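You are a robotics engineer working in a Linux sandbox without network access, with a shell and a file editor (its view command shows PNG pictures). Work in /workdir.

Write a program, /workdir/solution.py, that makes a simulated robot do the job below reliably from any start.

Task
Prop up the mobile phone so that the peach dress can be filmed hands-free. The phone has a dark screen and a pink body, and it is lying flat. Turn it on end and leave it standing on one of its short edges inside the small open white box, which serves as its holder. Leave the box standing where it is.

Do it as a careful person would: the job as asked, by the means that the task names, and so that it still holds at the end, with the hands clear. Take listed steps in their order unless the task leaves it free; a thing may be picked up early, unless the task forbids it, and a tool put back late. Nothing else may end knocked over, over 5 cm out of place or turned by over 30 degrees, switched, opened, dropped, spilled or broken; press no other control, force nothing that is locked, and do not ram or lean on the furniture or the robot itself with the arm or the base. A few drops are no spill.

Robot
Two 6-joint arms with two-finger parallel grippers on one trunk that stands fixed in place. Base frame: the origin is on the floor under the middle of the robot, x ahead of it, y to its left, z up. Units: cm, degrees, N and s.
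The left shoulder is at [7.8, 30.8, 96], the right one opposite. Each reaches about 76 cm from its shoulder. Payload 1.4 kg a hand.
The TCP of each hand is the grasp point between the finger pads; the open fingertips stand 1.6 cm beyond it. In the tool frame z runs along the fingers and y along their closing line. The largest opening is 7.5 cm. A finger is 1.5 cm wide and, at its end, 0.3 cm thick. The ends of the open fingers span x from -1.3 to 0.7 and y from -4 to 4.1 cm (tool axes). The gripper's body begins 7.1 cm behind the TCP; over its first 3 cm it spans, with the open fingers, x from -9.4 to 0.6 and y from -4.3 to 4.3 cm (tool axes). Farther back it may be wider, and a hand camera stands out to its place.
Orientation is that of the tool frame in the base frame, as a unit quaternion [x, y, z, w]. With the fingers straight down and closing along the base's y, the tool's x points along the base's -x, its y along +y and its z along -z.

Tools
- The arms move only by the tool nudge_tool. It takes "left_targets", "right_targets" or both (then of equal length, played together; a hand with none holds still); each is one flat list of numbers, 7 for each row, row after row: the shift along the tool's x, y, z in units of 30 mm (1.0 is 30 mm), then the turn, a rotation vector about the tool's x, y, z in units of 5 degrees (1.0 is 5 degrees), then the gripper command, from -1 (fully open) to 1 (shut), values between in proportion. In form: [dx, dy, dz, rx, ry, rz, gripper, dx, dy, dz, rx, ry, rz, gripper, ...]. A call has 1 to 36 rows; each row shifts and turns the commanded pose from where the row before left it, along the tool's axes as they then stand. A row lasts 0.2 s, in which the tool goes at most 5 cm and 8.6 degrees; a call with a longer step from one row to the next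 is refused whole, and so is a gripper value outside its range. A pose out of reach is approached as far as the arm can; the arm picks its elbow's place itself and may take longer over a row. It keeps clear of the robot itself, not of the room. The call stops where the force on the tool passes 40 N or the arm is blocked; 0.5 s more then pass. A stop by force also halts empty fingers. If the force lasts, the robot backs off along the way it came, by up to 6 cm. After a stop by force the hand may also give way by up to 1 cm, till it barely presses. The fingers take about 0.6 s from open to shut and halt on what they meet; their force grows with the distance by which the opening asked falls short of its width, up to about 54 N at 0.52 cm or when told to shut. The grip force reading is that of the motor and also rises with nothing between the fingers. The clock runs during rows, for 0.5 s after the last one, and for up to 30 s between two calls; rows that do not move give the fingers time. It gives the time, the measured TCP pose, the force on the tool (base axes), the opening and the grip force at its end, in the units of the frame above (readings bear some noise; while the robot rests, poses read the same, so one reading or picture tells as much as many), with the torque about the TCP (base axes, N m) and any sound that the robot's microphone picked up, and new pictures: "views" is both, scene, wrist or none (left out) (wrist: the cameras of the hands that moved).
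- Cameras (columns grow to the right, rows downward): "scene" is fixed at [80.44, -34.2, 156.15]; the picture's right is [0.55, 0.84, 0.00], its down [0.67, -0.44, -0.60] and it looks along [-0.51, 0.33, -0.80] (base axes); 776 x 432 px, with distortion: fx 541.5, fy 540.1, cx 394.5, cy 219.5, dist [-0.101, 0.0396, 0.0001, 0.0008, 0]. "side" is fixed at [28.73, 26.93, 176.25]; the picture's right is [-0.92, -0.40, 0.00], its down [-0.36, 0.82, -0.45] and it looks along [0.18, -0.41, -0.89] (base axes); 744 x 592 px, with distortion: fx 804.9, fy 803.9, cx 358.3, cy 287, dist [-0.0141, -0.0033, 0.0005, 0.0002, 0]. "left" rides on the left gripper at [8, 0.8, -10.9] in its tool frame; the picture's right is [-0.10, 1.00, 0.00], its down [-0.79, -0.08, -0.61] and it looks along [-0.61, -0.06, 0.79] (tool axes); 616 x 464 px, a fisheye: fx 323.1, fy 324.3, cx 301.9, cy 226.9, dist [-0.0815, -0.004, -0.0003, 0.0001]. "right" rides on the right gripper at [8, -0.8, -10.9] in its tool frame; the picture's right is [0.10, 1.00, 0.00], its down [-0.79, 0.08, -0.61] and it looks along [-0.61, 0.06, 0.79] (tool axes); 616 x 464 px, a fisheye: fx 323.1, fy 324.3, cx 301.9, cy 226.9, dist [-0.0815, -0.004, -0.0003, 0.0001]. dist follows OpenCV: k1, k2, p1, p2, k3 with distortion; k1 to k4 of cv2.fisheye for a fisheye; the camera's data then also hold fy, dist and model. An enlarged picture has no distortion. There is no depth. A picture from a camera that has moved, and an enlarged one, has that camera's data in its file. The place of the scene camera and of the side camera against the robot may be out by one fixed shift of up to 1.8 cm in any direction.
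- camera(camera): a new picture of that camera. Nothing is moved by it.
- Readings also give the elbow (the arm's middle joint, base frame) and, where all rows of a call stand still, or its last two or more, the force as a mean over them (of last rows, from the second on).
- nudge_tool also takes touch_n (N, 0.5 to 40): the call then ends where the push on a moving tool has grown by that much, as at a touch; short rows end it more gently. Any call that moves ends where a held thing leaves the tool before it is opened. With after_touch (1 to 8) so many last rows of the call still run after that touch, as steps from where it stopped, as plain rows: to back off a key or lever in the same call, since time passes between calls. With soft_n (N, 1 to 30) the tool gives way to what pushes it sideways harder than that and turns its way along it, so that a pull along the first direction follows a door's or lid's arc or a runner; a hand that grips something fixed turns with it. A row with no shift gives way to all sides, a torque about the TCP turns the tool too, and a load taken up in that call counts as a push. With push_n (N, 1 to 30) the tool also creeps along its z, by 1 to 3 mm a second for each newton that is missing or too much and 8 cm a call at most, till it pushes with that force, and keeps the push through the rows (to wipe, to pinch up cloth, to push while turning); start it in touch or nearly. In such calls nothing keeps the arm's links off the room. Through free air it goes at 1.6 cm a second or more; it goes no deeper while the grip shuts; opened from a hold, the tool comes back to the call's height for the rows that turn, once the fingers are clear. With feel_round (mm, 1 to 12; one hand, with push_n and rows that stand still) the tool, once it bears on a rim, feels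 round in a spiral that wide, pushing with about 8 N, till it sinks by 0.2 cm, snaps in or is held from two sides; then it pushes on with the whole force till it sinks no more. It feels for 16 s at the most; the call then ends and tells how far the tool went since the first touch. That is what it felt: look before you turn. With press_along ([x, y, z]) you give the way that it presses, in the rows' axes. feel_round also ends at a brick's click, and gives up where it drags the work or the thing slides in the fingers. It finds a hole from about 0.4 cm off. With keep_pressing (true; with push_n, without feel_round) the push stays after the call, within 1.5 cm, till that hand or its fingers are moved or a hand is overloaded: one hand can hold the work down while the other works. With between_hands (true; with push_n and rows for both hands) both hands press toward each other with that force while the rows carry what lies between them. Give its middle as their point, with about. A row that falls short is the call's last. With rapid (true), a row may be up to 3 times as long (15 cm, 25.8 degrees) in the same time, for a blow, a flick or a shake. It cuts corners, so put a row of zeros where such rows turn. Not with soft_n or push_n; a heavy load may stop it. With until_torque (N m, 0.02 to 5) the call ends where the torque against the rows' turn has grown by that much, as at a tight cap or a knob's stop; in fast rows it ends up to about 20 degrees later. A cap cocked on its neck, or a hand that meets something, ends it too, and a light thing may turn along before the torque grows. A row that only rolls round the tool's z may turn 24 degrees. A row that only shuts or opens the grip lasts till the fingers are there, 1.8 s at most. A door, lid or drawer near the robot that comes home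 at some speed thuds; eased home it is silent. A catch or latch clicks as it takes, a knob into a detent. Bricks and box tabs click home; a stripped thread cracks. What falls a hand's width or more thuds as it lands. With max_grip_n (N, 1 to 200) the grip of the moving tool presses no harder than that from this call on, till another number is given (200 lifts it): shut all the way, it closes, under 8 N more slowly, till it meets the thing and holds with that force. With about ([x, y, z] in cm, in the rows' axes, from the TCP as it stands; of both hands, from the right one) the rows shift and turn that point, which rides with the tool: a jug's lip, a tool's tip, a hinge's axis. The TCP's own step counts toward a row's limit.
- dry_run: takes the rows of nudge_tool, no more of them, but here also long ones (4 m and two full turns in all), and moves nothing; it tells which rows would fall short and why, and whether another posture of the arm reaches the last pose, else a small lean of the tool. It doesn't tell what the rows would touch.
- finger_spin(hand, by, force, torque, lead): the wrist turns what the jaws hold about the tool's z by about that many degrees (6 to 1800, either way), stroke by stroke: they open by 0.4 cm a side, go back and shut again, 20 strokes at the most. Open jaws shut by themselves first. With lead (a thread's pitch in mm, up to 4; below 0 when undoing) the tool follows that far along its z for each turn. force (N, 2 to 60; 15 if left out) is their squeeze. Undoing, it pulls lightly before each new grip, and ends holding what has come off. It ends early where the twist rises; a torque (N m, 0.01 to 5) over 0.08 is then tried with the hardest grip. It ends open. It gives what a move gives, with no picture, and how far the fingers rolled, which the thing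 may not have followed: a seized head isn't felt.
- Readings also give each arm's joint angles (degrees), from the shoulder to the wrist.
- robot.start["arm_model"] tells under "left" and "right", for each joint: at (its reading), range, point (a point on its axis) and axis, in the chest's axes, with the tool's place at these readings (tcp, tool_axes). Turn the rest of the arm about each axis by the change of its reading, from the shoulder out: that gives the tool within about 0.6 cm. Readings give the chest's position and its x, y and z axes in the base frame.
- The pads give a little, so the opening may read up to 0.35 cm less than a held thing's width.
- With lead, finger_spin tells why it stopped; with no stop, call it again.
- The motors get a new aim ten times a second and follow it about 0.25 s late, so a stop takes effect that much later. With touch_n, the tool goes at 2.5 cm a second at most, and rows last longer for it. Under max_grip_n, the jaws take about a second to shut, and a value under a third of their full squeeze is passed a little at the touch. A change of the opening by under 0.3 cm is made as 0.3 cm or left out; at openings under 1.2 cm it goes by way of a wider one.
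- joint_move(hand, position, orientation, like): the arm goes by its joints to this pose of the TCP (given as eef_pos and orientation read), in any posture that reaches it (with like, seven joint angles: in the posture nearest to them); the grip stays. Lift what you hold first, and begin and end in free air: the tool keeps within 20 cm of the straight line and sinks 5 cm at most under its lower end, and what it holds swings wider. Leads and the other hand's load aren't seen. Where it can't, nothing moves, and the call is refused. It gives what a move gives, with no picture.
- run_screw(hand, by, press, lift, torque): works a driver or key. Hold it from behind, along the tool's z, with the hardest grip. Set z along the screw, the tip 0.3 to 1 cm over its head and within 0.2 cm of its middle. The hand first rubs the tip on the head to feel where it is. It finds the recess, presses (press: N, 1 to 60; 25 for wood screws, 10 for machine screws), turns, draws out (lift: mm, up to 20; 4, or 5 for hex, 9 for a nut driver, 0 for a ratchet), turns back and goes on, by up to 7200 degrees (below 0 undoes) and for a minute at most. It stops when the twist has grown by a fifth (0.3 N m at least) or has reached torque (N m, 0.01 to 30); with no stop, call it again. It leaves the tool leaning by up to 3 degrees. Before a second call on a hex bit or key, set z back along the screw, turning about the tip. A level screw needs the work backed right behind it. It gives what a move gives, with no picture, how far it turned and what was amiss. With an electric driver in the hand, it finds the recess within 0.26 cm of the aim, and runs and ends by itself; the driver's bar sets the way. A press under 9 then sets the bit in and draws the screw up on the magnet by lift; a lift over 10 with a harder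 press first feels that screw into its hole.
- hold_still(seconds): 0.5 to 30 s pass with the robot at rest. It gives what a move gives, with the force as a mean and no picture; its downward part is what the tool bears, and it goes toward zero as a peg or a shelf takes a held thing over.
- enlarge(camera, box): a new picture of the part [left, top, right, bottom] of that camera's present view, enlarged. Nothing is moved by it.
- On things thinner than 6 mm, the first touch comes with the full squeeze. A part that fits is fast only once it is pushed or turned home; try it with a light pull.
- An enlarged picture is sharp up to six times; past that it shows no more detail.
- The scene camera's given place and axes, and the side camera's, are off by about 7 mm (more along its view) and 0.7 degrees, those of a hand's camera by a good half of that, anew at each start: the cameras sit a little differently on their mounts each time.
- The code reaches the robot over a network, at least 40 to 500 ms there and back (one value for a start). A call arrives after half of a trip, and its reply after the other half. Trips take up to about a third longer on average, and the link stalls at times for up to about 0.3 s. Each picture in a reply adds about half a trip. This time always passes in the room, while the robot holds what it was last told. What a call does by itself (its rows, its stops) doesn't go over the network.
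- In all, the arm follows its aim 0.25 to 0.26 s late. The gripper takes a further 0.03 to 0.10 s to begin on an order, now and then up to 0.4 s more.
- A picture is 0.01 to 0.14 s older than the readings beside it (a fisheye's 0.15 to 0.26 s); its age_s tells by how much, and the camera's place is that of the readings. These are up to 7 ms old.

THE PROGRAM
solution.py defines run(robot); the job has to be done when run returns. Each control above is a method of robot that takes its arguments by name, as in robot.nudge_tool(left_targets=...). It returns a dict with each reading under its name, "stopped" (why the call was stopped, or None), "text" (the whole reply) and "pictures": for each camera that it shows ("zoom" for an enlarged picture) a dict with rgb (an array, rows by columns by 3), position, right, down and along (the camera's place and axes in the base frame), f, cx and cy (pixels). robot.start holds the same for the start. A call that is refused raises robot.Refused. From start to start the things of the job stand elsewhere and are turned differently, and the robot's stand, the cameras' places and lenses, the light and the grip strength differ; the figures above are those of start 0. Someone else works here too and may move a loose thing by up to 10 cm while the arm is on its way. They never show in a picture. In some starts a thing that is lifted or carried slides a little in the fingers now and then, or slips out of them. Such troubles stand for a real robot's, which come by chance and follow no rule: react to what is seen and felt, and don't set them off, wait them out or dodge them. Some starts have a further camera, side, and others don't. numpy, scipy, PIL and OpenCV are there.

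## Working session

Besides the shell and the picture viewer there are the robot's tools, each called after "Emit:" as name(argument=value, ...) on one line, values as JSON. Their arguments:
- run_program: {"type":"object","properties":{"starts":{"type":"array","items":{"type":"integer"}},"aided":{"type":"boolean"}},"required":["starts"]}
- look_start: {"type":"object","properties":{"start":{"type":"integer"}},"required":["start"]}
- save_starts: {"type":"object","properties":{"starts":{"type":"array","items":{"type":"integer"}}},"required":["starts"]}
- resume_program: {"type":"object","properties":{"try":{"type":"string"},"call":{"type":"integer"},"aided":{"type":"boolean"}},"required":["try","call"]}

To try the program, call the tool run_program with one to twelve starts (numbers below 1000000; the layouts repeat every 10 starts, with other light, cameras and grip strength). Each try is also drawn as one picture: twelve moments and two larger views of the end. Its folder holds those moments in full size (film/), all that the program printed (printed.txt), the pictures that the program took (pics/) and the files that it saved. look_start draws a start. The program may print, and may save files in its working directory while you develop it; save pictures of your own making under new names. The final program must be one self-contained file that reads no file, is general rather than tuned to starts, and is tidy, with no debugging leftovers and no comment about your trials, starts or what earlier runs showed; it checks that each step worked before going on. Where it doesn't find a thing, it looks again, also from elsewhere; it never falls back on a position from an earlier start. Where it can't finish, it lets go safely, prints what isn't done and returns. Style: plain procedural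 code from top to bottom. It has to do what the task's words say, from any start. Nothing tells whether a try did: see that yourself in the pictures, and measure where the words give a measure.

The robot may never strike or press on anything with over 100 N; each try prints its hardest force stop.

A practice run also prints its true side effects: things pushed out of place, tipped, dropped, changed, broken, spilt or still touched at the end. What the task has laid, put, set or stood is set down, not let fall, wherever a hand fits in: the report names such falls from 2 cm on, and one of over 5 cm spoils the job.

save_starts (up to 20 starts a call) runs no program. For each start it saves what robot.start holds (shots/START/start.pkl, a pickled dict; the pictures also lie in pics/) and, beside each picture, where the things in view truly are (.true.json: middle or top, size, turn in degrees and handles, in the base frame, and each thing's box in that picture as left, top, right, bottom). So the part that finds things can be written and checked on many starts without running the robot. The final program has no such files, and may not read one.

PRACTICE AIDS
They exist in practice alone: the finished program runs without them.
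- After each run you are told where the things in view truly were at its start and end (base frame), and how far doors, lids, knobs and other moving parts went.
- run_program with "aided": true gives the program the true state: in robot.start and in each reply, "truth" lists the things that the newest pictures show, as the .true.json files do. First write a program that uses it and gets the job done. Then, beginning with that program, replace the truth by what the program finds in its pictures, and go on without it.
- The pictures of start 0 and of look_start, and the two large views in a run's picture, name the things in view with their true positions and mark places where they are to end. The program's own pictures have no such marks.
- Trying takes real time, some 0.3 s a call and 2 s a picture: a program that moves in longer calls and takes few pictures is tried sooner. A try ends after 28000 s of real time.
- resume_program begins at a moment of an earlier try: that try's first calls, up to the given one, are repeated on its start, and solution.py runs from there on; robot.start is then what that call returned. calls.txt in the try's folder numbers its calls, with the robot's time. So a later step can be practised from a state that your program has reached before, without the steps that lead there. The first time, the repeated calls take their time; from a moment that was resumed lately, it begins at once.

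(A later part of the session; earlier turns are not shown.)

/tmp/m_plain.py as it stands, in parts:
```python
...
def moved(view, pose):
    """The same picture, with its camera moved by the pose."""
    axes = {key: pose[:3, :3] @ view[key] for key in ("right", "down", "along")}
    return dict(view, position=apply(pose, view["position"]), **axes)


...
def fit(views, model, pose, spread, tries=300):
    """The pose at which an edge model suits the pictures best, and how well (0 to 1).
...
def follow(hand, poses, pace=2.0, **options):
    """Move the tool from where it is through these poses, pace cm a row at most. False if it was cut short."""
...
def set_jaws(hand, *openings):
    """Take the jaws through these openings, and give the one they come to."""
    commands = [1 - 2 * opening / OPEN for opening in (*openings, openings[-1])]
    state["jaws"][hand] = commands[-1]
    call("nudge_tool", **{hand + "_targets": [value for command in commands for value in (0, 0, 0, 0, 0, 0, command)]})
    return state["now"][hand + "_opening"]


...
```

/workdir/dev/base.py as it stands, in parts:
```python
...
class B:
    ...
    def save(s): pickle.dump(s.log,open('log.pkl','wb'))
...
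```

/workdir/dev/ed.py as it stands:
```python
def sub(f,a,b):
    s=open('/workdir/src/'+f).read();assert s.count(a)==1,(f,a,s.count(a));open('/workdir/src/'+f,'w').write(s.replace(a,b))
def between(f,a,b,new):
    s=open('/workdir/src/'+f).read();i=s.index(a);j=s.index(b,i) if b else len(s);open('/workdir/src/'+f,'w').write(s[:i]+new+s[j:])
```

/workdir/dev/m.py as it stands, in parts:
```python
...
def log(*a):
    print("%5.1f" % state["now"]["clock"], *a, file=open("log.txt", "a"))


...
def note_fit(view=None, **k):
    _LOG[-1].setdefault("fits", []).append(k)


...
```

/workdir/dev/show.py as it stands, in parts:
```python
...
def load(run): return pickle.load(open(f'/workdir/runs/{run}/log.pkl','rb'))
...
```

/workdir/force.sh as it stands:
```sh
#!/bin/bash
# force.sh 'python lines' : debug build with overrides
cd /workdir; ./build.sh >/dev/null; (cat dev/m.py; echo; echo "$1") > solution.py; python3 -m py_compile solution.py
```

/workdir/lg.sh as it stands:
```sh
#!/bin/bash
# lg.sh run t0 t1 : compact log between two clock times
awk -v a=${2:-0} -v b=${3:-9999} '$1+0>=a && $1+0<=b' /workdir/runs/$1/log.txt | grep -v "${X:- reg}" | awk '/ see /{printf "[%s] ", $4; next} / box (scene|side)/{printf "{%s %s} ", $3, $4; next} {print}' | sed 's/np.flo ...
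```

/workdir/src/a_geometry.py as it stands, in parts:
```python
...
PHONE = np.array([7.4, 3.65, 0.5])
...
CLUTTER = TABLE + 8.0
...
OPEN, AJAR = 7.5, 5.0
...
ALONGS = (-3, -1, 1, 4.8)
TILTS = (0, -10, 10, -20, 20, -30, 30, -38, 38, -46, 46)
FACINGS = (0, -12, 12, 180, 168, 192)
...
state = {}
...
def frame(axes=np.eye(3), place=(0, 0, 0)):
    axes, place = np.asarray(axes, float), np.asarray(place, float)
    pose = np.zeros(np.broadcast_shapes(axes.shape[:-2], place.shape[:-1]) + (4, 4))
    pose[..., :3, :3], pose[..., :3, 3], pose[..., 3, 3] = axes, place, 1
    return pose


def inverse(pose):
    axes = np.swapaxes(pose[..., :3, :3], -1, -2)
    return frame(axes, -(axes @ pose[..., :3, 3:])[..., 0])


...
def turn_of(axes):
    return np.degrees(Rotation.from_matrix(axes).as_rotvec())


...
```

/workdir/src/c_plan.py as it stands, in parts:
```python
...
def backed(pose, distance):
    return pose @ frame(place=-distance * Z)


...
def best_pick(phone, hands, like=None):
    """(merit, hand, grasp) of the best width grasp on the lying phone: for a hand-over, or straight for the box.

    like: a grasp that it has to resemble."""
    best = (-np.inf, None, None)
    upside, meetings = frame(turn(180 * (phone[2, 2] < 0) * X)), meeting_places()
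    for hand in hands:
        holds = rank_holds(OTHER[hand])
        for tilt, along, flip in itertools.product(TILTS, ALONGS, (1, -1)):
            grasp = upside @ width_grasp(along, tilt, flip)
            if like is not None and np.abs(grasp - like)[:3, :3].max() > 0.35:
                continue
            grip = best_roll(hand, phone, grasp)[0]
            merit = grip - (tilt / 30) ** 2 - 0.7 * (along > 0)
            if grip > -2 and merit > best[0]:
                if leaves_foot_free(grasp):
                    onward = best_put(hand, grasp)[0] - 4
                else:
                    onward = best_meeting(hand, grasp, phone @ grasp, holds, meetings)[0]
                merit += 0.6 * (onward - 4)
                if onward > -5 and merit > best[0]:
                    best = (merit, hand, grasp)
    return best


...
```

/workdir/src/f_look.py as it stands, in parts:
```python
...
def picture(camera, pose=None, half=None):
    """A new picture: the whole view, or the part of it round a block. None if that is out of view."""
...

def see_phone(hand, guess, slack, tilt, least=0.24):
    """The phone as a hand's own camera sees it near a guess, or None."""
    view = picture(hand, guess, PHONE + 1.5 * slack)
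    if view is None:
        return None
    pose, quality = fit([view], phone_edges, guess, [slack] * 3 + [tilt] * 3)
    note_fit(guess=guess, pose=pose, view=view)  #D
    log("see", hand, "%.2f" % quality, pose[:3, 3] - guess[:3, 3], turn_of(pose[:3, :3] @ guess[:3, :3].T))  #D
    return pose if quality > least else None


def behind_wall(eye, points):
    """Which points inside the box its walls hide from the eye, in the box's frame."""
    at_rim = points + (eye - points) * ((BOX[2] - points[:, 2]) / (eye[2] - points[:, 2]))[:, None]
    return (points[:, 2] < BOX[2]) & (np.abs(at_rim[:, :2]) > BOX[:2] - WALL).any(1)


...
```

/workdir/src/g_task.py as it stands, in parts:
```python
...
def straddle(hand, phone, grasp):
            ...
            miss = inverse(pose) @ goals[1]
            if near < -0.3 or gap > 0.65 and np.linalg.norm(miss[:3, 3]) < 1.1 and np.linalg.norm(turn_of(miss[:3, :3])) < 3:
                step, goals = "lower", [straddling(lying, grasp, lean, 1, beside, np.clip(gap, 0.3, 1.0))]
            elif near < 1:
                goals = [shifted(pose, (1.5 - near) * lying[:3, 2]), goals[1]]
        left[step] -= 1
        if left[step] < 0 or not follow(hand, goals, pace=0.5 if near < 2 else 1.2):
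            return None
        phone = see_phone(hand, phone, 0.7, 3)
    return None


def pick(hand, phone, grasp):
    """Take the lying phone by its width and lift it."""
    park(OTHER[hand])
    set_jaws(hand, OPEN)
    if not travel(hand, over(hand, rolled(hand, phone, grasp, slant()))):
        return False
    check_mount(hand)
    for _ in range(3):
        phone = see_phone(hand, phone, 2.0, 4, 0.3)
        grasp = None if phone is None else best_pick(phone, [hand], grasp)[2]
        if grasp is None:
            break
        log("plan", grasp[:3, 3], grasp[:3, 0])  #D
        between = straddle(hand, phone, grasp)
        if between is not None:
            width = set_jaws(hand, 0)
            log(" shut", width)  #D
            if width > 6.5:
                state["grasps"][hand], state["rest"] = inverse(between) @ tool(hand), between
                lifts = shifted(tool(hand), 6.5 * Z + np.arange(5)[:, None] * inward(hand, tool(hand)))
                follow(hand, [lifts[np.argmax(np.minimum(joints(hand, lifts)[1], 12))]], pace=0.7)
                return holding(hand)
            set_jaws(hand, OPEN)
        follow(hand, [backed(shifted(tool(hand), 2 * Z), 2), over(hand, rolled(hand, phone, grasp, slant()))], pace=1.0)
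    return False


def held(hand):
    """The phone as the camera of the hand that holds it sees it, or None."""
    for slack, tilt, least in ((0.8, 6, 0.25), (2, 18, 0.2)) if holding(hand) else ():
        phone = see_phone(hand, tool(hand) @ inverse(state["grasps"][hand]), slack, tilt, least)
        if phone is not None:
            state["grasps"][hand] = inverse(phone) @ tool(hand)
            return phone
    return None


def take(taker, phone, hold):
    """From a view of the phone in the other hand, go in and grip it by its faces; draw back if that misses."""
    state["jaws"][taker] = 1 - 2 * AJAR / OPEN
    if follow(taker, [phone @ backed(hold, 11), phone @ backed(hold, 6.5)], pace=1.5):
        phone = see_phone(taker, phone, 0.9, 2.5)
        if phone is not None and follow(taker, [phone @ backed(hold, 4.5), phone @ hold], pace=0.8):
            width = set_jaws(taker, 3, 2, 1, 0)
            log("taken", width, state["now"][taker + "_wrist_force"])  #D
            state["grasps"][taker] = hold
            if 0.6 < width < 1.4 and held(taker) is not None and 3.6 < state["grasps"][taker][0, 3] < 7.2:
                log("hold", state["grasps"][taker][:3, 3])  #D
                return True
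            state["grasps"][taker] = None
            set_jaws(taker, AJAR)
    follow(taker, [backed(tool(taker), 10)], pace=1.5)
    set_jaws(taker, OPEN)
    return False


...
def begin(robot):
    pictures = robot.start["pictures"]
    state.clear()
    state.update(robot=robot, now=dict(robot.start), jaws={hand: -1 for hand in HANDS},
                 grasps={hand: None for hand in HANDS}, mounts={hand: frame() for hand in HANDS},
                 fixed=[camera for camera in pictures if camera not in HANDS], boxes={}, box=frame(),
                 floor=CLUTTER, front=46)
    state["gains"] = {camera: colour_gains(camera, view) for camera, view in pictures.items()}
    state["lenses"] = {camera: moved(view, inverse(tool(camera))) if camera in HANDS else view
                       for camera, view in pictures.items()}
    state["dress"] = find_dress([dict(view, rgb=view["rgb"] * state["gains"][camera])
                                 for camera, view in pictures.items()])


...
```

```bash
cd /workdir/dev && python3 - <<'E'
from ed import *
between('f_look.py','def see_phone','def behind_wall','''def see_phone(hand, guess, slack, tilt, least=0.24):
    """The phone as a hand's own camera sees it near a guess, or None; tilt is about the phone's own axes."""
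    view = picture(hand, guess, PHONE + 1.5 * slack)
    if view is None:
        return None
    change, quality = fit([moved(view, inverse(guess))], phone_edges, frame(), [slack] * 3 + [*tilt * np.ones(3)])
    note_fit(guess=guess, pose=guess @ change, view=view)  #D
    log("see", hand, "%.2f" % quality, change[:3, 3], turn_of(change[:3, :3]))  #D
    return guess @ change if quality > least else None


''')
sub('g_task.py','see_phone(hand, phone, 0.7, 3)','see_phone(hand, phone, 0.7, (3, 0.7, 2))')
sub('a_geometry.py','-46, 46)','-44, 44)')
sub('c_plan.py','''            merit = grip - (tilt / 30) ** 2 - 0.7 * (along > 0)
''','''            merit = grip - (tilt / 30) ** 2 - 0.7 * (along > 0)
            merit -= 0.5 * sum(np.allclose(grasp[:3, :3], missed[:3, :3]) for missed in state["missed"])
''')
sub('g_task.py','''            set_jaws(hand, OPEN)
        follow(hand, [backed(shifted''','''            set_jaws(hand, OPEN)
        state["missed"].append(grasp)
        follow(hand, [backed(shifted''')
sub('g_task.py','floor=CLUTTER, front=46)','missed=[], floor=CLUTTER, front=46)')
E
cd ..; ./build.sh; cd dev; cat > rep1.py <<'E'
import sys
from show import *
L=load(sys.argv[1]);prev=None;ims=[]
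for i in range(int(sys.argv[2]),int(sys.argv[3])):
    e=L[i];f=e['fits'][0];v=dict(e['pic'],rgb=e['pic']['rgb']*e['gains']);g=f['guess']
    c,q=fit([moved(v,inverse(g))],phone_edges,frame(),[.7,.7,.7,3,.7,2])
    old=inverse(g)@f['pose']
    print(i,'%.2f'%q,c[:3,3],turn_of(c[:3,:3]),'old',old[:3,3],turn_of(old[:3,:3]))
E
python3 rep1.py 022_start0 8 28
```

```text
1144 /workdir/final.py
8 0.41 [-0.16 -0.43 -0.18] [ 0.45  0.07 -0.32] old [-0.16 -0.43 -0.18] [ 0.45  0.08 -0.32]
9 0.29 [0.32 0.11 0.05] [-0.22  0.07  0.15] old [0.32 0.11 0.05] [-0.24  0.07  0.17]
10 0.31 [ 0.16 -0.05 -0.11] [ 0.26  0.1  -0.23] old [ 0.15 -0.05 -0.11] [ 0.29  0.11 -0.24]
11 0.25 [0.04 0.03 0.02] [-0.09  0.11  0.64] old [ 0.12  0.06 -1.14] [-0.14 -9.38  0.2 ]
12 0.38 [ 0.33 -0.44  0.07] [ 0.12  0.15 -1.77] old [ 0.33 -0.44  0.07] [ 0.13  0.15 -1.78]
13 0.46 [-0.2  -0.37 -0.23] [-0.22 -0.13 -0.28] old [-0.19 -0.37 -0.23] [-0.21 -0.14 -0.29]
14 0.40 [-0.02  0.12 -0.03] [ 0.31  0.14 -0.09] old [-0.02  0.12 -0.03] [ 0.31  0.14 -0.09]
15 0.30 [ 0.1   0.12 -0.02] [ 0.01  0.16 -0.11] old [ 0.1   0.12 -0.02] [-0.02  0.18 -0.11]
16 0.30 [ 0.2  -0.01 -0.05] [ 0.24 -0.01 -0.17] old [ 0.2  -0.01 -0.05] [ 0.26 -0.01 -0.19]
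17 0.30 [ 0.03 -0.1  -0.03] [0.01 0.1  0.17] old [ 0.03 -0.1  -0.03] [0.01 0.11 0.17]
18 0.29 [ 0.16 -0.15  0.02] [-0.2   0.01  0.53] old [ 0.16 -0.15  0.02] [-0.14 -0.03  0.6 ]
19 0.21 [ 0.06 -0.14 -0.06] [ 0.16  0.45 -0.09] old [ 0.11 -0.15 -1.07] [-0.04 -7.51  0.05]
20 0.37 [ 0.2  -0.41 -0.05] [-0.04 -0.01 -0.52] old [ 0.19 -0.41 -0.05] [-0.06 -0.02 -0.52]
21 0.46 [-0.17 -0.35 -0.16] [-0.06 -0.16 -0.34] old [-0.17 -0.35 -0.16] [-0.05 -0.17 -0.34]
22 0.42 [-0.04  0.13 -0.06] [ 0.08  0.13 -0.18] old [-0.05  0.13 -0.06] [ 0.19  0.18 -0.13]
23 0.31 [ 0.14  0.16 -0.04] [ 0.05  0.16 -0.23] old [ 0.14  0.16 -0.04] [ 0.04  0.17 -0.24]
24 0.30 [ 0.16 -0.02 -0.04] [0.2  0.16 0.04] old [ 0.16 -0.02 -0.04] [0.2  0.16 0.04]
25 0.30 [ 0.03 -0.05 -0.02] [ 0.   -0.05  0.15] old [ 0.03 -0.05 -0.02] [ 0.   -0.05  0.15]
26 0.30 [ 0.15 -0.15  0.01] [-0.18  0.12  0.55] old [ 0.15 -0.15  0.01] [-0.17  0.13  0.58]
27 0.25 [ 0.31 -0.11 -0.07] [-0.48  0.11  0.5 ] old [ 0.11 -0.2  -1.15] [-0.06 -8.2  -0.03]
```

```bash
cd /workdir/dev && python3 - <<'E'
import glob,re,numpy as np
R=[]
for f in sorted(glob.glob('/workdir/runs/017*/log.txt')+glob.glob('/workdir/runs/02[12]*/log.txt')):
    L=[l for l in open(f).read().split('\n') if 'TRUE' not in l and 'still' not in l]
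    for a,b,c in zip(L,L[1:],L[2:]):
        if ' see ' in a and ' see ' in b and 'taken' in c: R.append((a.split()[3],b.split()[3]))
print(sorted(R,key=lambda r:r[1]))
import pickle
L=pickle.load(open('/workdir/runs/022_start13/log.pkl','rb'))
print([(e['n'],e['cam'],round(e['clock'])) for e in L if 45<e['clock']<125])
E
```

```text
[('0.24', '0.26'), ('0.24', '0.29'), ('0.22', '0.29'), ('0.23', '0.31'), ('0.25', '0.31'), ('0.31', '0.32'), ('0.38', '0.32'), ('0.35', '0.33'), ('0.33', '0.33'), ('0.40', '0.35'), ('0.27', '0.36'), ('0.36', '0.36'), ('0.29', '0.37'), ('0.41', '0.38'), ('0.27', '0.39'), ('0.29', '0.39'), ('0.51', '0.39'), ('0.32', '0.40'), ('0.30', '0.40'), ('0.30', '0.40'), ('0.26', '0.40'), ('0.48', '0.40'), ('0.28', '0.40'), ('0.28', '0.41'), ('0.27', '0.41'), ('0.25', '0.42'), ('0.24', '0.42'), ('0.31', '0.44'), ('0.30', '0.44'), ('0.23', '0.45')]
[(18, 'left', 49), (19, 'right', 57), (20, 'right', 57), (21, 'right', 61), (22, 'left', 66), (23, 'right', 69), (24, 'right', 69), (25, 'right', 74), (26, 'left', 78), (27, 'right', 82), (28, 'right', 82), (29, 'scene', 91), (30, 'side', 91), (31, 'scene', 91), (32, 'side', 91), (33, 'left', 91), (34, 'left', 99), (35, 'right', 107), (36, 'right', 107), (37, 'right', 111), (38, 'right', 117), (39, 'scene', 122), (40, 'side', 122), (41, 'scene', 122), (42, 'side', 122)]
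```

```bash
cd /workdir/dev && python3 show.py 3 480 022_start13:20,21,25,28,36,37
```

```text
(no output)
```

View /workdir/v.png

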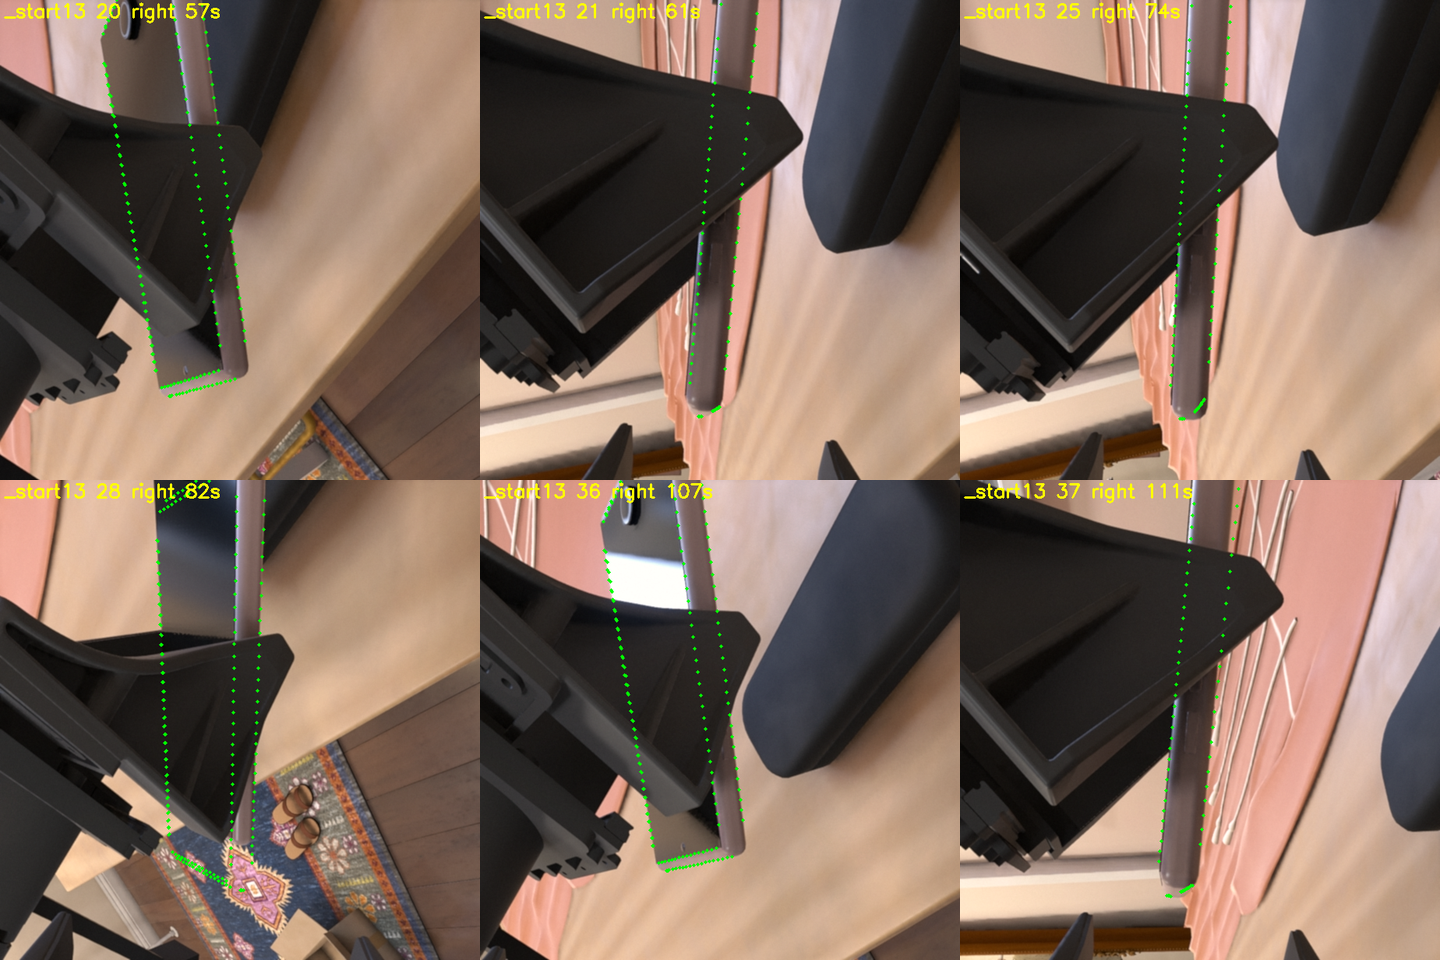

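```bash
cd /workdir/dev && python3 - <<'E'
from ed import *
sub('g_task.py','see_phone(hand, phone, 0.7, (3, 0.7, 2))','see_phone(hand, phone, 0.7, (3, 0.7, 2), 0.17)')
sub('g_task.py','see_phone(taker, phone, 0.9, 2.5)','see_phone(taker, phone, 0.9, 2.5, 0.18)')
sub('f_look.py','tilt, least=0.24)','tilt, least)')
E
cd ..; ./force.sh 'TILTS=(44,-44); ALONGS=(1,); LEANS=(-15,15)'
```

```text
(no output)
```

Emit:
run_program(starts=[0,13,24,26,34,8], aided=true)

```text
start 0: the program ran to its end; ended at 125 s after 87 calls; force stops 0; side effects: none; picture: runs/023_start0/film.png
truly, at the start (base frame, cm): phone middle [54.0, 6.0, 84.6], turned -90.0 degrees; small gift box top [44.9, -25.6, 80.3], turned -177.0 degrees; small gift box middle [44.9, -25.6, 84.8], turned -177.0 degrees; record key middle [54.0, 0.2, 85.2], slid to -0.0 (shut 0.0, open 0.2); tape dispenser middle [52.0, -41.0, 83.6], turned -90.0 degrees; glasses case lid middle [54.0, 6.0, 83.5], turned to -0.0 degrees (shut 0.0, open 105.0); glasses case middle [54.0, 6.0, 81.0], turned -90.0 degrees
truly, at the end (base frame, cm): phone middle [43.9, -25.7, 87.2], turned 4.0 degrees; small gift box top [44.9, -25.6, 80.3], turned -176.0 degrees; small gift box middle [44.9, -25.6, 84.8], turned -176.0 degrees; record key middle [45.9, -25.6, 81.8], slid to -0.0 (shut 0.0, open 0.2); tape dispenser middle [52.0, -41.0, 83.6], turned -90.0 degrees; glasses case lid middle [54.1, 6.0, 83.5], turned to -0.0 degrees (shut 0.0, open 105.0)
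truly, parts that move: record key slides from 0 (shut) to 2 (open) mm: -0 at the start, -0 to -0 on the way, -0 at the end; glasses case lid turns from 0 (shut) to 105 (open) degrees: -0 at the start, -0 to -0 on the way, -0 at the end; second bench drawer slides from 0 (shut) to 340 (open) mm: 0 at the start, 0 to 0 on the way, 0 at the end; third bench drawer slides from 0 (shut) to 340 (open) mm: -0 at the start, -0 to -0 on the way, -0 at the end
The phone stands in the box.

start 13: the program ran to its end; ended at 141 s after 89 calls; force stops 0; side effects: none; picture: runs/023_start13/film.png
truly, at the start (base frame, cm): phone middle [54.0, 11.0, 84.6], turned -90.0 degrees; small gift box top [52.6, -9.2, 80.3], turned -81.0 degrees; glasses case lid middle [54.0, 11.0, 83.5], turned to -0.0 degrees (shut 0.0, open 105.0); record key middle [54.0, 5.2, 85.2], slid to -0.0 (shut 0.0, open 0.2); glasses case middle [54.0, 11.0, 81.0], turned -90.0 degrees; small gift box middle [52.6, -9.2, 84.8], turned -81.0 degrees; tape dispenser middle [52.0, -36.0, 83.6], turned -90.0 degrees
truly, at the end (base frame, cm): phone middle [53.5, -10.6, 87.5], turned 99.0 degrees; tape dispenser middle [52.0, -36.0, 83.6], turned -90.0 degrees; glasses case lid middle [54.1, 11.0, 83.5], turned to -0.0 degrees (shut 0.0, open 105.0); small gift box middle [52.6, -9.2, 84.8], turned -81.0 degrees; glasses case middle [54.1, 11.0, 81.0], turned -90.0 degrees
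truly, parts that move: glasses case lid turns from 0 (shut) to 105 (open) degrees: -0 at the start, -0 to -0 on the way, -0 at the end; record key slides from 0 (shut) to 2 (open) mm: -0 at the start, -0 to -0 on the way, -0 at the end; second bench drawer slides from 0 (shut) to 340 (open) mm: 0 at the start, 0 to 0 on the way, 0 at the end; third bench drawer slides from 0 (shut) to 340 (open) mm: -0 at the start, -0 to -0 on the way, -0 at the end
The phone stands in the box.

start 24: the program ran to its end; ended at 384 s after 188 calls; force stops 0; side effects: gift box tipped; gift box was pushed out of place; gift box was dropped, not set down; picture: runs/023_start24/film.png
truly, at the start (base frame, cm): phone middle [59.0, 11.0, 84.6], turned -90.0 degrees; small gift box top [52.8, -6.4, 80.3], turned 109.0 degrees; small gift box middle [52.8, -6.4, 84.8], turned 109.0 degrees; record key middle [59.0, 5.2, 85.2], slid to -0.0 (shut 0.0, open 0.2); tape dispenser middle [57.0, -36.0, 83.6], turned -90.0 degrees; glasses case lid middle [59.0, 11.0, 83.5], turned to -0.0 degrees (shut 0.0, open 105.0); glasses case middle [59.0, 11.0, 81.0], turned -90.0 degrees
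truly, at the end (base frame, cm): phone middle [13.3, -24.6, 3.3], turned 27.0 degrees; small gift box top [25.4, -18.6, 4.6], turned 117.0 degrees; tape dispenser middle [57.0, -36.0, 83.6], turned -90.0 degrees
truly, parts that move: record key slides from 0 (shut) to 2 (open) mm: -0 at the start, -0 to -0 on the way, -0 at the end; glasses case lid turns from 0 (shut) to 105 (open) degrees: -0 at the start, -0 to -0 on the way, -0 at the end; second bench drawer slides from 0 (shut) to 340 (open) mm: 0 at the start, 0 to 0 on the way, 0 at the end; third bench drawer slides from 0 (shut) to 340 (open) mm: -0 at the start, -0 to -0 on the way, -0 at the end
failed at 200
failed at 256
failed at 314
failed at 370
Not done: the phone does not stand in the box; the box or the phone is not in sight.

start 26: the program ran to its end; ended at 120 s after 84 calls; force stops 0; side effects: none; picture: runs/023_start26/film.png
truly, at the start (base frame, cm): phone middle [54.0, 1.0, 84.6], turned -90.0 degrees; small gift box top [49.1, -30.4, 80.3], turned 26.0 degrees; small gift box middle [49.1, -30.4, 84.8], turned 26.0 degrees; record key middle [54.0, -4.8, 85.2], slid to -0.0 (shut 0.0, open 0.2); tape dispenser middle [52.0, -46.0, 83.6], turned -90.0 degrees; glasses case lid middle [54.0, 1.0, 83.5], turned to -0.0 degrees (shut 0.0, open 105.0); glasses case middle [54.0, 1.0, 81.0], turned -90.0 degrees; polish dauber middle [72.0, -23.0, 83.7], turned -90.0 degrees; second bench drawer middle [60.8, 34.2, 67.3], slid to 0.0 (shut 0.0, open 34.0); third bench drawer middle [60.8, -16.3, 67.3], slid to -0.0 (shut 0.0, open 34.0)
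truly, at the end (base frame, cm): phone middle [48.4, -31.2, 87.2], turned 27.0 degrees; small gift box top [49.1, -30.4, 80.3], turned 27.0 degrees; small gift box middle [49.1, -30.4, 84.8], turned 27.0 degrees; tape dispenser middle [52.0, -46.0, 83.6], turned -90.0 degrees
truly, parts that move: record key slides from 0 (shut) to 2 (open) mm: -0 at the start, -0 to -0 on the way, -0 at the end; glasses case lid turns from 0 (shut) to 105 (open) degrees: -0 at the start, -0 to -0 on the way, -0 at the end; second bench drawer slides from 0 (shut) to 340 (open) mm: 0 at the start, 0 to 0 on the way, 0 at the end; third bench drawer slides from 0 (shut) to 340 (open) mm: -0 at the start, -0 to -0 on the way, -0 at the end
The phone stands in the box.

start 34: the program ran to its end; ended at 181 s after 113 calls; force stops 0; side effects: none; picture: runs/023_start34/film.png
truly, at the start (base frame, cm): phone middle [59.0, 11.0, 84.6], turned -90.0 degrees; small gift box top [52.8, -6.4, 80.3], turned 109.0 degrees; small gift box middle [52.8, -6.4, 84.8], turned 109.0 degrees; glasses case lid middle [59.0, 11.0, 83.5], turned to -0.0 degrees (shut 0.0, open 105.0); record key middle [59.0, 5.2, 85.2], slid to -0.0 (shut 0.0, open 0.2); glasses case middle [59.0, 11.0, 81.0], turned -90.0 degrees; tape dispenser middle [57.0, -36.0, 83.6], turned -90.0 degrees
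truly, at the end (base frame, cm): phone middle [52.4, -4.9, 87.6], turned -71.0 degrees; small gift box top [52.8, -6.4, 80.3], turned 109.0 degrees; tape dispenser middle [57.0, -36.0, 83.6], turned -90.0 degrees; small gift box middle [52.8, -6.4, 84.8], turned 109.0 degrees; record key middle [53.2, -7.2, 82.3], slid to -0.0 (shut 0.0, open 0.2)
truly, parts that move: glasses case lid turns from 0 (shut) to 105 (open) degrees: -0 at the start, -0 to -0 on the way, -0 at the end; record key slides from 0 (shut) to 2 (open) mm: -0 at the start, -0 to -0 on the way, -0 at the end; second bench drawer slides from 0 (shut) to 340 (open) mm: 0 at the start, 0 to 0 on the way, 0 at the end; third bench drawer slides from 0 (shut) to 340 (open) mm: -0 at the start, -0 to -0 on the way, -0 at the end
failed at 72
The phone stands in the box.

start 8: the program ran to its end; ended at 117 s after 85 calls; force stops 0; side effects: none; picture: runs/023_start8/film.png
truly, at the start (base frame, cm): phone middle [54.0, 6.0, 84.6], turned -90.0 degrees; small gift box top [46.2, -22.1, 80.3], turned -3.0 degrees; small gift box middle [46.2, -22.1, 84.8], turned -3.0 degrees; record key middle [54.0, 0.2, 85.2], slid to -0.0 (shut 0.0, open 0.2); glasses case lid middle [54.0, 6.0, 83.5], turned to -0.0 degrees (shut 0.0, open 105.0); glasses case middle [54.0, 6.0, 81.0], turned -90.0 degrees; tape dispenser middle [52.0, -41.0, 83.6], turned -90.0 degrees
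truly, at the end (base frame, cm): phone middle [44.8, -21.7, 87.5], turned -3.0 degrees; small gift box top [46.2, -22.1, 80.3], turned -3.0 degrees; small gift box middle [46.2, -22.1, 84.8], turned -3.0 degrees; tape dispenser middle [52.0, -41.0, 83.6], turned -90.0 degrees; record key middle [47.4, -21.9, 82.3], slid to -0.0 (shut 0.0, open 0.2); glasses case lid middle [54.2, 6.0, 83.5], turned to -0.0 degrees (shut 0.0, open 105.0)
truly, parts that move: record key slides from 0 (shut) to 2 (open) mm: -0 at the start, -0 to -0 on the way, -0 at the end; glasses case lid turns from 0 (shut) to 105 (open) degrees: -0 at the start, -0 to -0 on the way, -0 at the end; second bench drawer slides from 0 (shut) to 340 (open) mm: 0 at the start, 0 to 0 on the way, 0 at the end; third bench drawer slides from 0 (shut) to 340 (open) mm: -0 at the start, -0 to -0 on the way, -0 at the end
The phone stands in the box.
```

```bash
cd /workdir && X=' reg\|still\|tips' W=170 ./lg.sh 023_start24 40 215; echo; X=' reg\|still' W=140 ./lg.sh 023_start34 10 80
```

```text
 42.8 TRUE phone [57.6, 11.7, 87.7] -90.0 3
{scene 0.45} {side 0.77} [0.49] 42.8 meeting -2.2 [54.34 10.69 98.22] -60.0 1.0
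 42.8 travel left -0.3 6 0 44
 59.1 TRUE phone [52.6, 11.8, 100.1] 28.0 91
[0.54] 59.1 peeks [(2.9, 28, 0), (2.5, 20, 0), (1.9, -28, 0)]
 59.1 travel right -0.6 0 12 40
 69.7 mount right 0.45 [ 0.06 -0.01 -0.49] [-0.29 -0.01 0.15]
[0.20] [0.54] 69.7 peeks [(2.9, 28, 0), (2.5, 20, 0), (1.9, -28, 0)]
 69.7 travel right 1.1 0 0 4
 73.5 mount right 0.53 [ 0.09 0. -0.49] [-0.26 0.04 0.12]
[0.16] [0.55] 73.5 peeks [(2.9, 28, 0), (2.5, 20, 0), (1.9, -28, 0)]
 73.5 travel right 0.9 0 6 14
 79.4 mount right 0.57 [-0.04 -0.05 -0.22] [ 0.02 -0.01 -0.02]
[0.22] [0.36] 89.5 taken 1.06 [-5.6, -5.1, -0.5]
 89.5 TRUE phone [53.9, 13.5, 100.2] 31.0 92
[0.38] 89.5 hold [ 5.56 0.16 -0.05]
 94.9 TRUE phone [53.7, 13.3, 98.8] 29.0 93
{scene 0.74} {side 0.78} 94.9 put 1.6 (0, -15)
 94.9 travel left 0.0 0 0 12
102.0 travel right -0.3 6 0 15
106.0 TRUE phone [52.0, -9.8, 102.6] 103.0 74
106.0 box left 0.66 [52.11 -7.36 84.36] [ 3.87 5.4 107.97] [-0.21 -1.46 -0.49]
106.0 rel 0.45 centre [-2.98 1.91 17.79] true [-2.95 1.86 17.8 ] tilt 74 foot [-0.9 1.68 10.7 ] up [-0.28 0.03 0.96] moved [-0.78 -1.57 1.5 ] [-2.16 -1.6 -5.5 ]
106.0 height 15.2 miss [0.9 1.68 0. ] 5.8 [3.6, 1.7, -1.1]
111.9 TRUE phone [53.8, -8.3, 99.6] 104.0 74
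111.9 rel 0.45 centre [-2.1 -0.31 14.82] true [-2.03 -0.36 14.8 ] tilt 74 foot [-0.08 -0.49 7.7 ] up [-0.27 0.02 0.96] moved [ 0.04 -0.05 0.13] [-0.12 -0.44 0.13]
111.9 height 12.3 miss [0.08 0.49 0. ] 1.6 [-0.8, -1.4, -1.8]
116.1 TRUE phone [53.5, -8.0, 98.6] 109.0 75
116.1 rel 0.45 centre [-1.8 -0.11 13.75] true [-1.74 -0.14 13.7 ] tilt 75 foot [ 0.17 -0.13 6.61] up [-0.27 0. 0.96] moved [-0.06 -0.03 -0.03] [ 0.05 -0.06 -0.13]
116.1 height 11.2 miss [0.17 0.13 0. ] 0.5 [0.1, -0.3, 1.3]
121.0 TRUE phone [53.5, -8.0, 94.2] 110.0 75
121.0 rel 0.42 centre [-1.77 -0.11 9.42] true [-1.74 -0.14 9.4 ] tilt 75 foot [ 0.14 -0.09 2.27] up [-0.26 -0. 0.97] moved [-0.02 0.01 -0.01] [0. 0.04 0.08]
121.0 height 6.8 miss [0.06 0.09 0. ] 0.2 [0.3, -0.5, 0.4]
125.6 TRUE phone [53.4, -7.7, 90.7] 109.0 76
125.6 rel 0.36 centre [-1.42 -0.18 5.92] true [-1.42 -0.14 5.9 ] tilt 76 foot [ 0.47 -0.17 -1.23] up [-0.26 -0. 0.97] moved [-0. -0.01 0.01] [-0.01 -0.02 -0.22]
125.6 height 3.3 miss [0. 0.17 0. ] 0.2 [-0.6, -0.5, 0.4]
129.6 TRUE phone [53.3, -7.7, 88.8] 108.0 76
129.6 rel 0.34 centre [-1.39 -0.09 4. ] true [-1.39 -0.05 4. ] tilt 76 foot [ 0.51 -0.09 -3.15] up [-0.26 -0. 0.97] moved [-0.03 0.03 0.03] [0.18 0.01 0.22]
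129.6 height 1.4 miss [0.12 0.09 0. ] 0.3 [0.2, 0.5, 0.3]
133.4 TRUE phone [53.5, -7.3, 87.8] 104.0 76
133.4 rel 0.33 centre [-1.02 -0.34 2.97] true [-1.08 -0.37 2.9 ] tilt 76 foot [ 0.85 -0.47 -4.19] up [-0.25 0.02 0.97] moved [0.06 0.03 0.01] [-0.1 0.25 0.03]
133.4 height 0.4 miss [0.14 0.47 0. ] 1.3 [0.2, -0.2, 0.9]
147.3 travel right -0.7 6 0 21
152.6 TRUE phone [27.3, -37.4, 98.2] 169.0 80
152.6 TRUE small gift box [24.6, -36.9, 97.0] 98.0 52
{scene 0.18} 152.6 phone side 0.16 [ 55.6 -35.12 79.8 ] [ 0.02 -0. 1. ] 90.0 [0.02 0.02]
152.6 travel left -0.1 3 0 30
165.7 phone left 0.18 [56.18 13.01 80.49] [-0.04 0. 1. ] -94.0 [0.04 0.07]
165.7 travel right 0.0 0 0 19
173.7 TRUE phone [38.2, -13.9, 98.9] -167.0 83
173.7 TRUE small gift box [36.7, -14.4, 96.3] 128.0 18
173.7 phone right 0.14 [33.32 21.79 80.17] [ 0.01 -0.11 0.99] 96.0 [0.19 0.14]
173.7 travel left 1.3 0 0 10
179.9 phone left 0.19 [57.28 12.8 81.09] [-0.03 -0.02 1. ] -91.0 [0.04 0.05]
179.9 travel right 1.1 0 0 9
185.9 TRUE phone [32.8, -24.7, 99.5] 156.0 82
185.9 TRUE small gift box [31.5, -24.5, 96.7] 105.0 13
185.9 phone right 0.16 [33.51 12.52 81.64] [-0.01 -0.06 1. ] 95.0 [0.11 0.08]
185.9 travel left 1.1 0 0 14
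192.8 phone left 0.15 [53.43 14.42 80.76] [-0.01 -0.03 1. ] -91.0 [0.05 0.14]
192.8 travel right 0.7 0 0 16
200.1 TRUE phone [38.9, -1.4, 99.4] 129.0 52
200.1 TRUE small gift box [37.1, 0.0, 97.4] 103.0 29
200.1 FAILED the box or the phone is not in sight
200.1 travel left 0.0 0 0 14
206.2 travel right -0.2 3 0 26
212.5 TRUE phone [27.5, -36.7, 97.2] 168.0 77
212.5 TRUE small gift box [24.8, -36.2, 96.0] 100.0 52
{scene 0.21} 212.5 phone side 0.16 [ 55.62 -35.02 80.13] [0.03 0.02 1. ] -90.0 [0.02 0.02]
212.5 travel left -0.4 0 0 20

 11.6 travel left -0.1 3 0 30
 18.6 mount left 0.85 [ 0.52 -0.63 -0.29] [ 0.01 -0.1 -0. ]
[0.38] 18.6 plan [1. 0. 0.] [ 0.72 0. -0.69]
 18.6 roll ((1.6528729122326125), np.int64(15))
 18.6 tips [4.63 4.59 7.64] along -10.42 spare 27 [0.6, 0.1, 1.5]
[0.45] 23.2 tips [1.61 1.12 3.49] along 0.23 spare 27 [0.2, -0.3, 1.1]
[0.32] 26.1 tips [ 1.77 -1.98 0.2 ] along -0.01 spare 27 [-3.4, 1.1, 0.7]
[0.31] 28.7 tips [ 0.53 -1.98 0.21] along 0.18 spare 20 [-6.0, 1.0, -0.3]
[0.31] 31.0 tips [-0.03 -1.78 0.37] along 0.27 spare 15 [-8.4, 0.2, 0.3]
 33.3 TRUE phone [59.4, 10.9, 84.6] -90.0 0
[0.30] 33.3 tips [ 0.17 -2.74 -0.41] along 0.30 spare 17 [-0.6, -0.5, 1.7]
[0.33] 35.4 tips [ 0.19 -2.89 -0.59] along 0.21 spare 16 [-8.9, -0.9, 2.1]
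 38.1 TRUE glasses case [59.5, 11.0, 81.0] -91.0 0
[0.32] 38.1 tips [ 0.11 -2.91 -0.88] along 0.19 spare 8 [-7.1, -0.4, 3.1]
 40.5 shut 7.22
 43.9 TRUE phone [56.9, 12.5, 87.6] -90.0 4
{scene 0.80} {side 0.79} [0.30] 43.9 meeting -2.7 [50.29 9.94 92.34] 50.0 -1.0
 43.9 travel left -0.5 10 0 23
 54.2 TRUE phone [49.2, 9.4, 93.6] -12.0 10
[0.32] 54.2 peeks [(-0.4, 20, 20), (-0.7, 28, 20), (-0.9, 20, 0)]
 54.2 travel right 0.0 0 0 37
 63.9 mount right 0.64 [ 0.88 0.08 -0.39] [ 0.14 -0. -0.1 ]
[0.17] [0.32] 63.9 peeks [(-0.4, 20, 20), (-0.7, 28, 20), (-0.9, 20, 0)]
 63.9 travel right -0.3 0 6 4
 67.6 mount right 0.62 [-0.01 -0. -0. ] [ 0.12 0.08 -0. ]
[0.07] [0.32] 67.6 peeks [(-0.5, 20, 20), (-0.8, 28, 20), (-0.9, 20, 0)]
 67.6 travel right -0.3 0 6 8
 71.7 mount right 0.70 [ 0. -0. 0.01] [0.03 0.03 0.06]
[0.12] 71.7 FAILED the phone could not be passed to the other hand
 71.7 travel right -0.1 0 0 36
```

View /workdir/runs/023_start24/film.png

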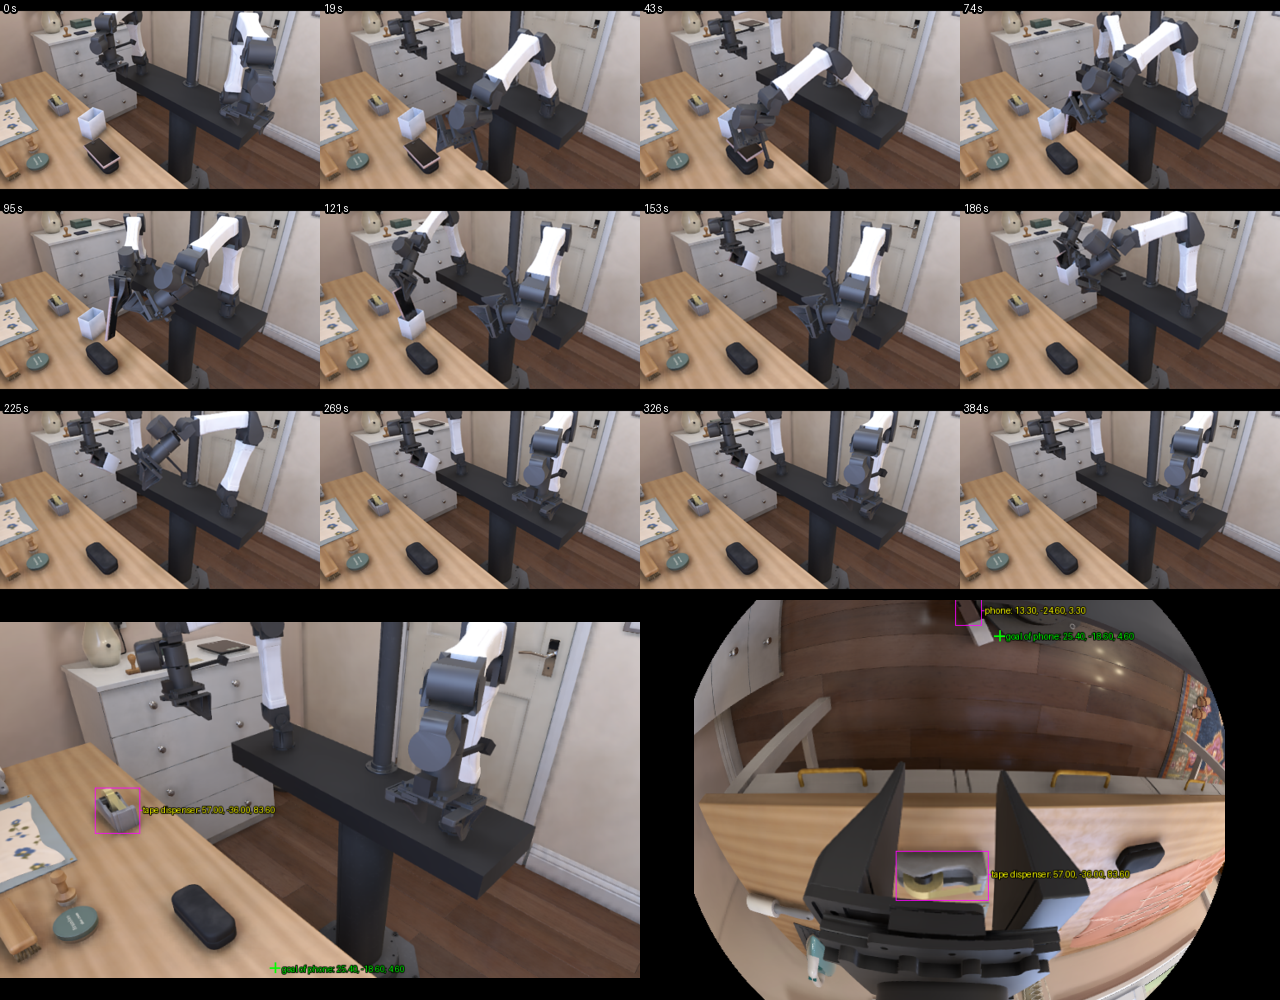

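```bash
cd /workdir && ls runs/023_start24 runs/023_start24/film | head -40; awk '$0 ~ /1[2-5][0-9]\.[0-9]/' runs/023_start24/calls.txt | cut -c1-260 | tail -32
```

```text
runs/023_start24:
calls.txt
film
film.png
log.pkl
log.txt
pics
printed.txt
solution.py

runs/023_start24/film:
00_0s.png
01_19s.png
02_43s.png
03_74s.png
04_95s.png
05_121s.png
06_153s.png
07_186s.png
08_225s.png
09_269s.png
10_326s.png
11_384s.png
72 121.0 s nudge_tool
73 121.4 s enlarge
74 122.0 s enlarge
75 122.7 s enlarge
76 125.6 s nudge_tool
77 126.0 s enlarge
78 126.6 s enlarge
79 127.2 s enlarge
80 129.6 s nudge_tool
81 130.0 s enlarge
82 130.6 s enlarge
83 131.2 s enlarge
84 133.4 s nudge_tool
85 133.8 s enlarge
86 134.5 s enlarge
87 135.3 s enlarge
88 143.6 s nudge_tool
89 147.3 s nudge_tool
90 152.6 s nudge_tool
91 152.9 s camera
92 153.5 s camera
93 154.7 s enlarge
94 158.3 s enlarge
```

```bash
cd /workdir && cat > solution.py <<'E'
import numpy as np
def run(robot):
    r=robot.hold_still(seconds=0.5);print(r['text'][:700]);w=r['right_opening']+0.4
    robot.camera(camera='right')
    c=[1-2*o/7.5 for o in [*np.linspace(w,5,8),5]]
    r=robot.nudge_tool(right_targets=[v for k in c for v in (0,0,0,0,0,0,k)],views='both')
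    print(r['text'][:1000]); print([ (t['name'],t['centre'],t.get('tilt')) for t in r['truth'] if 'centre' in t and t['name'] in('phone','small gift box')])
E
```

```text
(no output)
```

Emit:
resume_program(try="023_start24", call=87, aided=true)

```text
start 24: the program ran to its end; ended at 141 s after 3 calls; force stops 0; side effects: phone is still touched; gift box is still touched; picture: runs/024_start24/film.png
truly, at the start (base frame, cm): phone middle [59.0, 11.0, 84.6], turned -90.0 degrees; small gift box top [52.8, -6.4, 80.3], turned 109.0 degrees; small gift box middle [52.8, -6.4, 84.8], turned 109.0 degrees; record key middle [59.0, 5.2, 85.2], slid to -0.0 (shut 0.0, open 0.2); tape dispenser middle [57.0, -36.0, 83.6], turned -90.0 degrees; glasses case lid middle [59.0, 11.0, 83.5], turned to -0.0 degrees (shut 0.0, open 105.0); glasses case middle [59.0, 11.0, 81.0], turned -90.0 degrees
truly, at the end (base frame, cm): phone middle [53.4, -8.3, 87.6], turned 120.0 degrees; small gift box top [52.7, -8.1, 80.3], turned 126.0 degrees; small gift box middle [52.7, -8.1, 84.8], turned 126.0 degrees; record key middle [52.2, -6.3, 82.3], slid to -0.0 (shut 0.0, open 0.2); glasses case lid middle [59.4, 11.1, 83.5], turned to -0.0 degrees (shut 0.0, open 105.0); glasses case middle [59.4, 11.1, 81.0], turned -90.0 degrees; polish dauber middle [77.0, -13.0, 83.7], turned -90.0 degrees; third bench drawer middle [65.8, -6.3, 67.3], slid to -0.0 (shut 0.0, open 34.0); polish lid middle [78.0, -4.0, 81.5], turned -90.0 degrees; polish tin middle [78.0, -4.0, 80.8], turned -90.0 degrees; tape dispenser middle [57.0, -36.0, 83.6], turned -90.0 degrees; shoe brush middle [87.5, -10.0, 82.0], turned -85.0 degrees
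truly, parts that move: record key slides from 0 (shut) to 2 (open) mm: -0 at the start, -0 to -0 on the way, -0 at the end; glasses case lid turns from 0 (shut) to 105 (open) degrees: -0 at the start, -0 to -0 on the way, -0 at the end; second bench drawer slides from 0 (shut) to 340 (open) mm: 0 at the start, 0 to 0 on the way, 0 at the end; third bench drawer slides from 0 (shut) to 340 (open) mm: -0 at the start, -0 to -0 on the way, -0 at the end
clock: 136.9
left_eef_pos: [43.73, 24.13, 104.45]
left_orientation: [0.655, -0.505, 0.45, 0.338]
left_wrist_force: [-1.6, -1.2, 0.6]
left_mean force: [-0.92, -1.61, -0.05]
left_wrist_torque: [0.07, 0.03, 0.01]
left_opening: 7.5
left_gripper_force: 0.0
left_joint angles: [-17.7, 20.7, 0.0, 98.9, 66.1, 21.6, 83.2]
left_elbow: [16.8, 33.42, 120.71]
right_eef_pos: [51.98, -7.51, 91.55]
right_orientation: [-0.114, 0.87, 0.184, 0.443]
right_wrist_force: [1.0, 0.2, 0.9]
right_mean force: [0.59, -0.13, 1.2]
right_wrist_torque: [-0.14, 0.1, 0.01]
right_opening: 1.04
right_gripper_force: 53.7
right_joint angles: [23.3, 21.1, 0.0, 112.4, -10.7, 84.5, 11.5]
right_elbow: [16.61, -25.5, 120.61]
chest posi
clock: 140.6
left_eef_pos: [43.73, 24.13, 104.44]
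left_orientation: [0.655, -0.504, 0.45, 0.338]
left_wrist_force: [-0.9, -2.2, 1.0]
left_mean force: [-0.84, -1.44, 0.25]
left_wrist_torque: [0.05, 0.06, 0.04]
left_opening: 7.5
left_gripper_force: 0.0
left_joint angles: [-17.7, 20.7, 0.0, 98.9, 66.1, 21.6, 83.2]
left_elbow: [16.8, 33.42, 120.71]
right_eef_pos: [52.41, -7.11, 92.23]
right_orientation: [-0.112, 0.861, 0.191, 0.458]
right_wrist_force: [0.1, 0.5, 0.1]
right_mean force: [0.16, -0.45, 0.72]
right_wrist_torque: [-0.03, 0.01, 0.05]
right_opening: 5.04
right_gripper_force: 0.1
right_joint angles: [23.4, 21.1, 0.0, 112.4, -12.8, 84.3, 11.9]
right_elbow: [16.52, -25.41, 120.6]
right joints allow a turn about the tool's z of: [100.0, -130.0]
chest position: [-0.0, 0.02, 96.02]
chest axes: [[1.0, 0.0, 0.0], [0.0, 1.0, 0.0], [0.0, 0.0, 1.0]]
[('phone', [53.4, -8.3, 87.6], 72), ('small gift box', [52.7, -8.1, 84.8], 0)]
```

```bash
cd /workdir && ls runs/024_start24/pics | tail -5; python3 - <<'E'
from PIL import Image
import glob
fs=sorted(glob.glob('/workdir/runs/024_start24/pics/*.png'))[-4:]
print(fs)
ims=[Image.open(f).convert('RGB') for f in fs]
W=Image.new('RGB',(1560,1100))
for k,i in enumerate(ims): W.paste(i,(780*(k%2),500*(k//2)))
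W.save('/workdir/v.png')
E
```

```text
109_right.png
110_right.json
110_right.png
110_scene.json
110_scene.png
['/workdir/runs/024_start24/pics/106_zoom.png', '/workdir/runs/024_start24/pics/109_right.png', '/workdir/runs/024_start24/pics/110_right.png', '/workdir/runs/024_start24/pics/110_scene.png']
```

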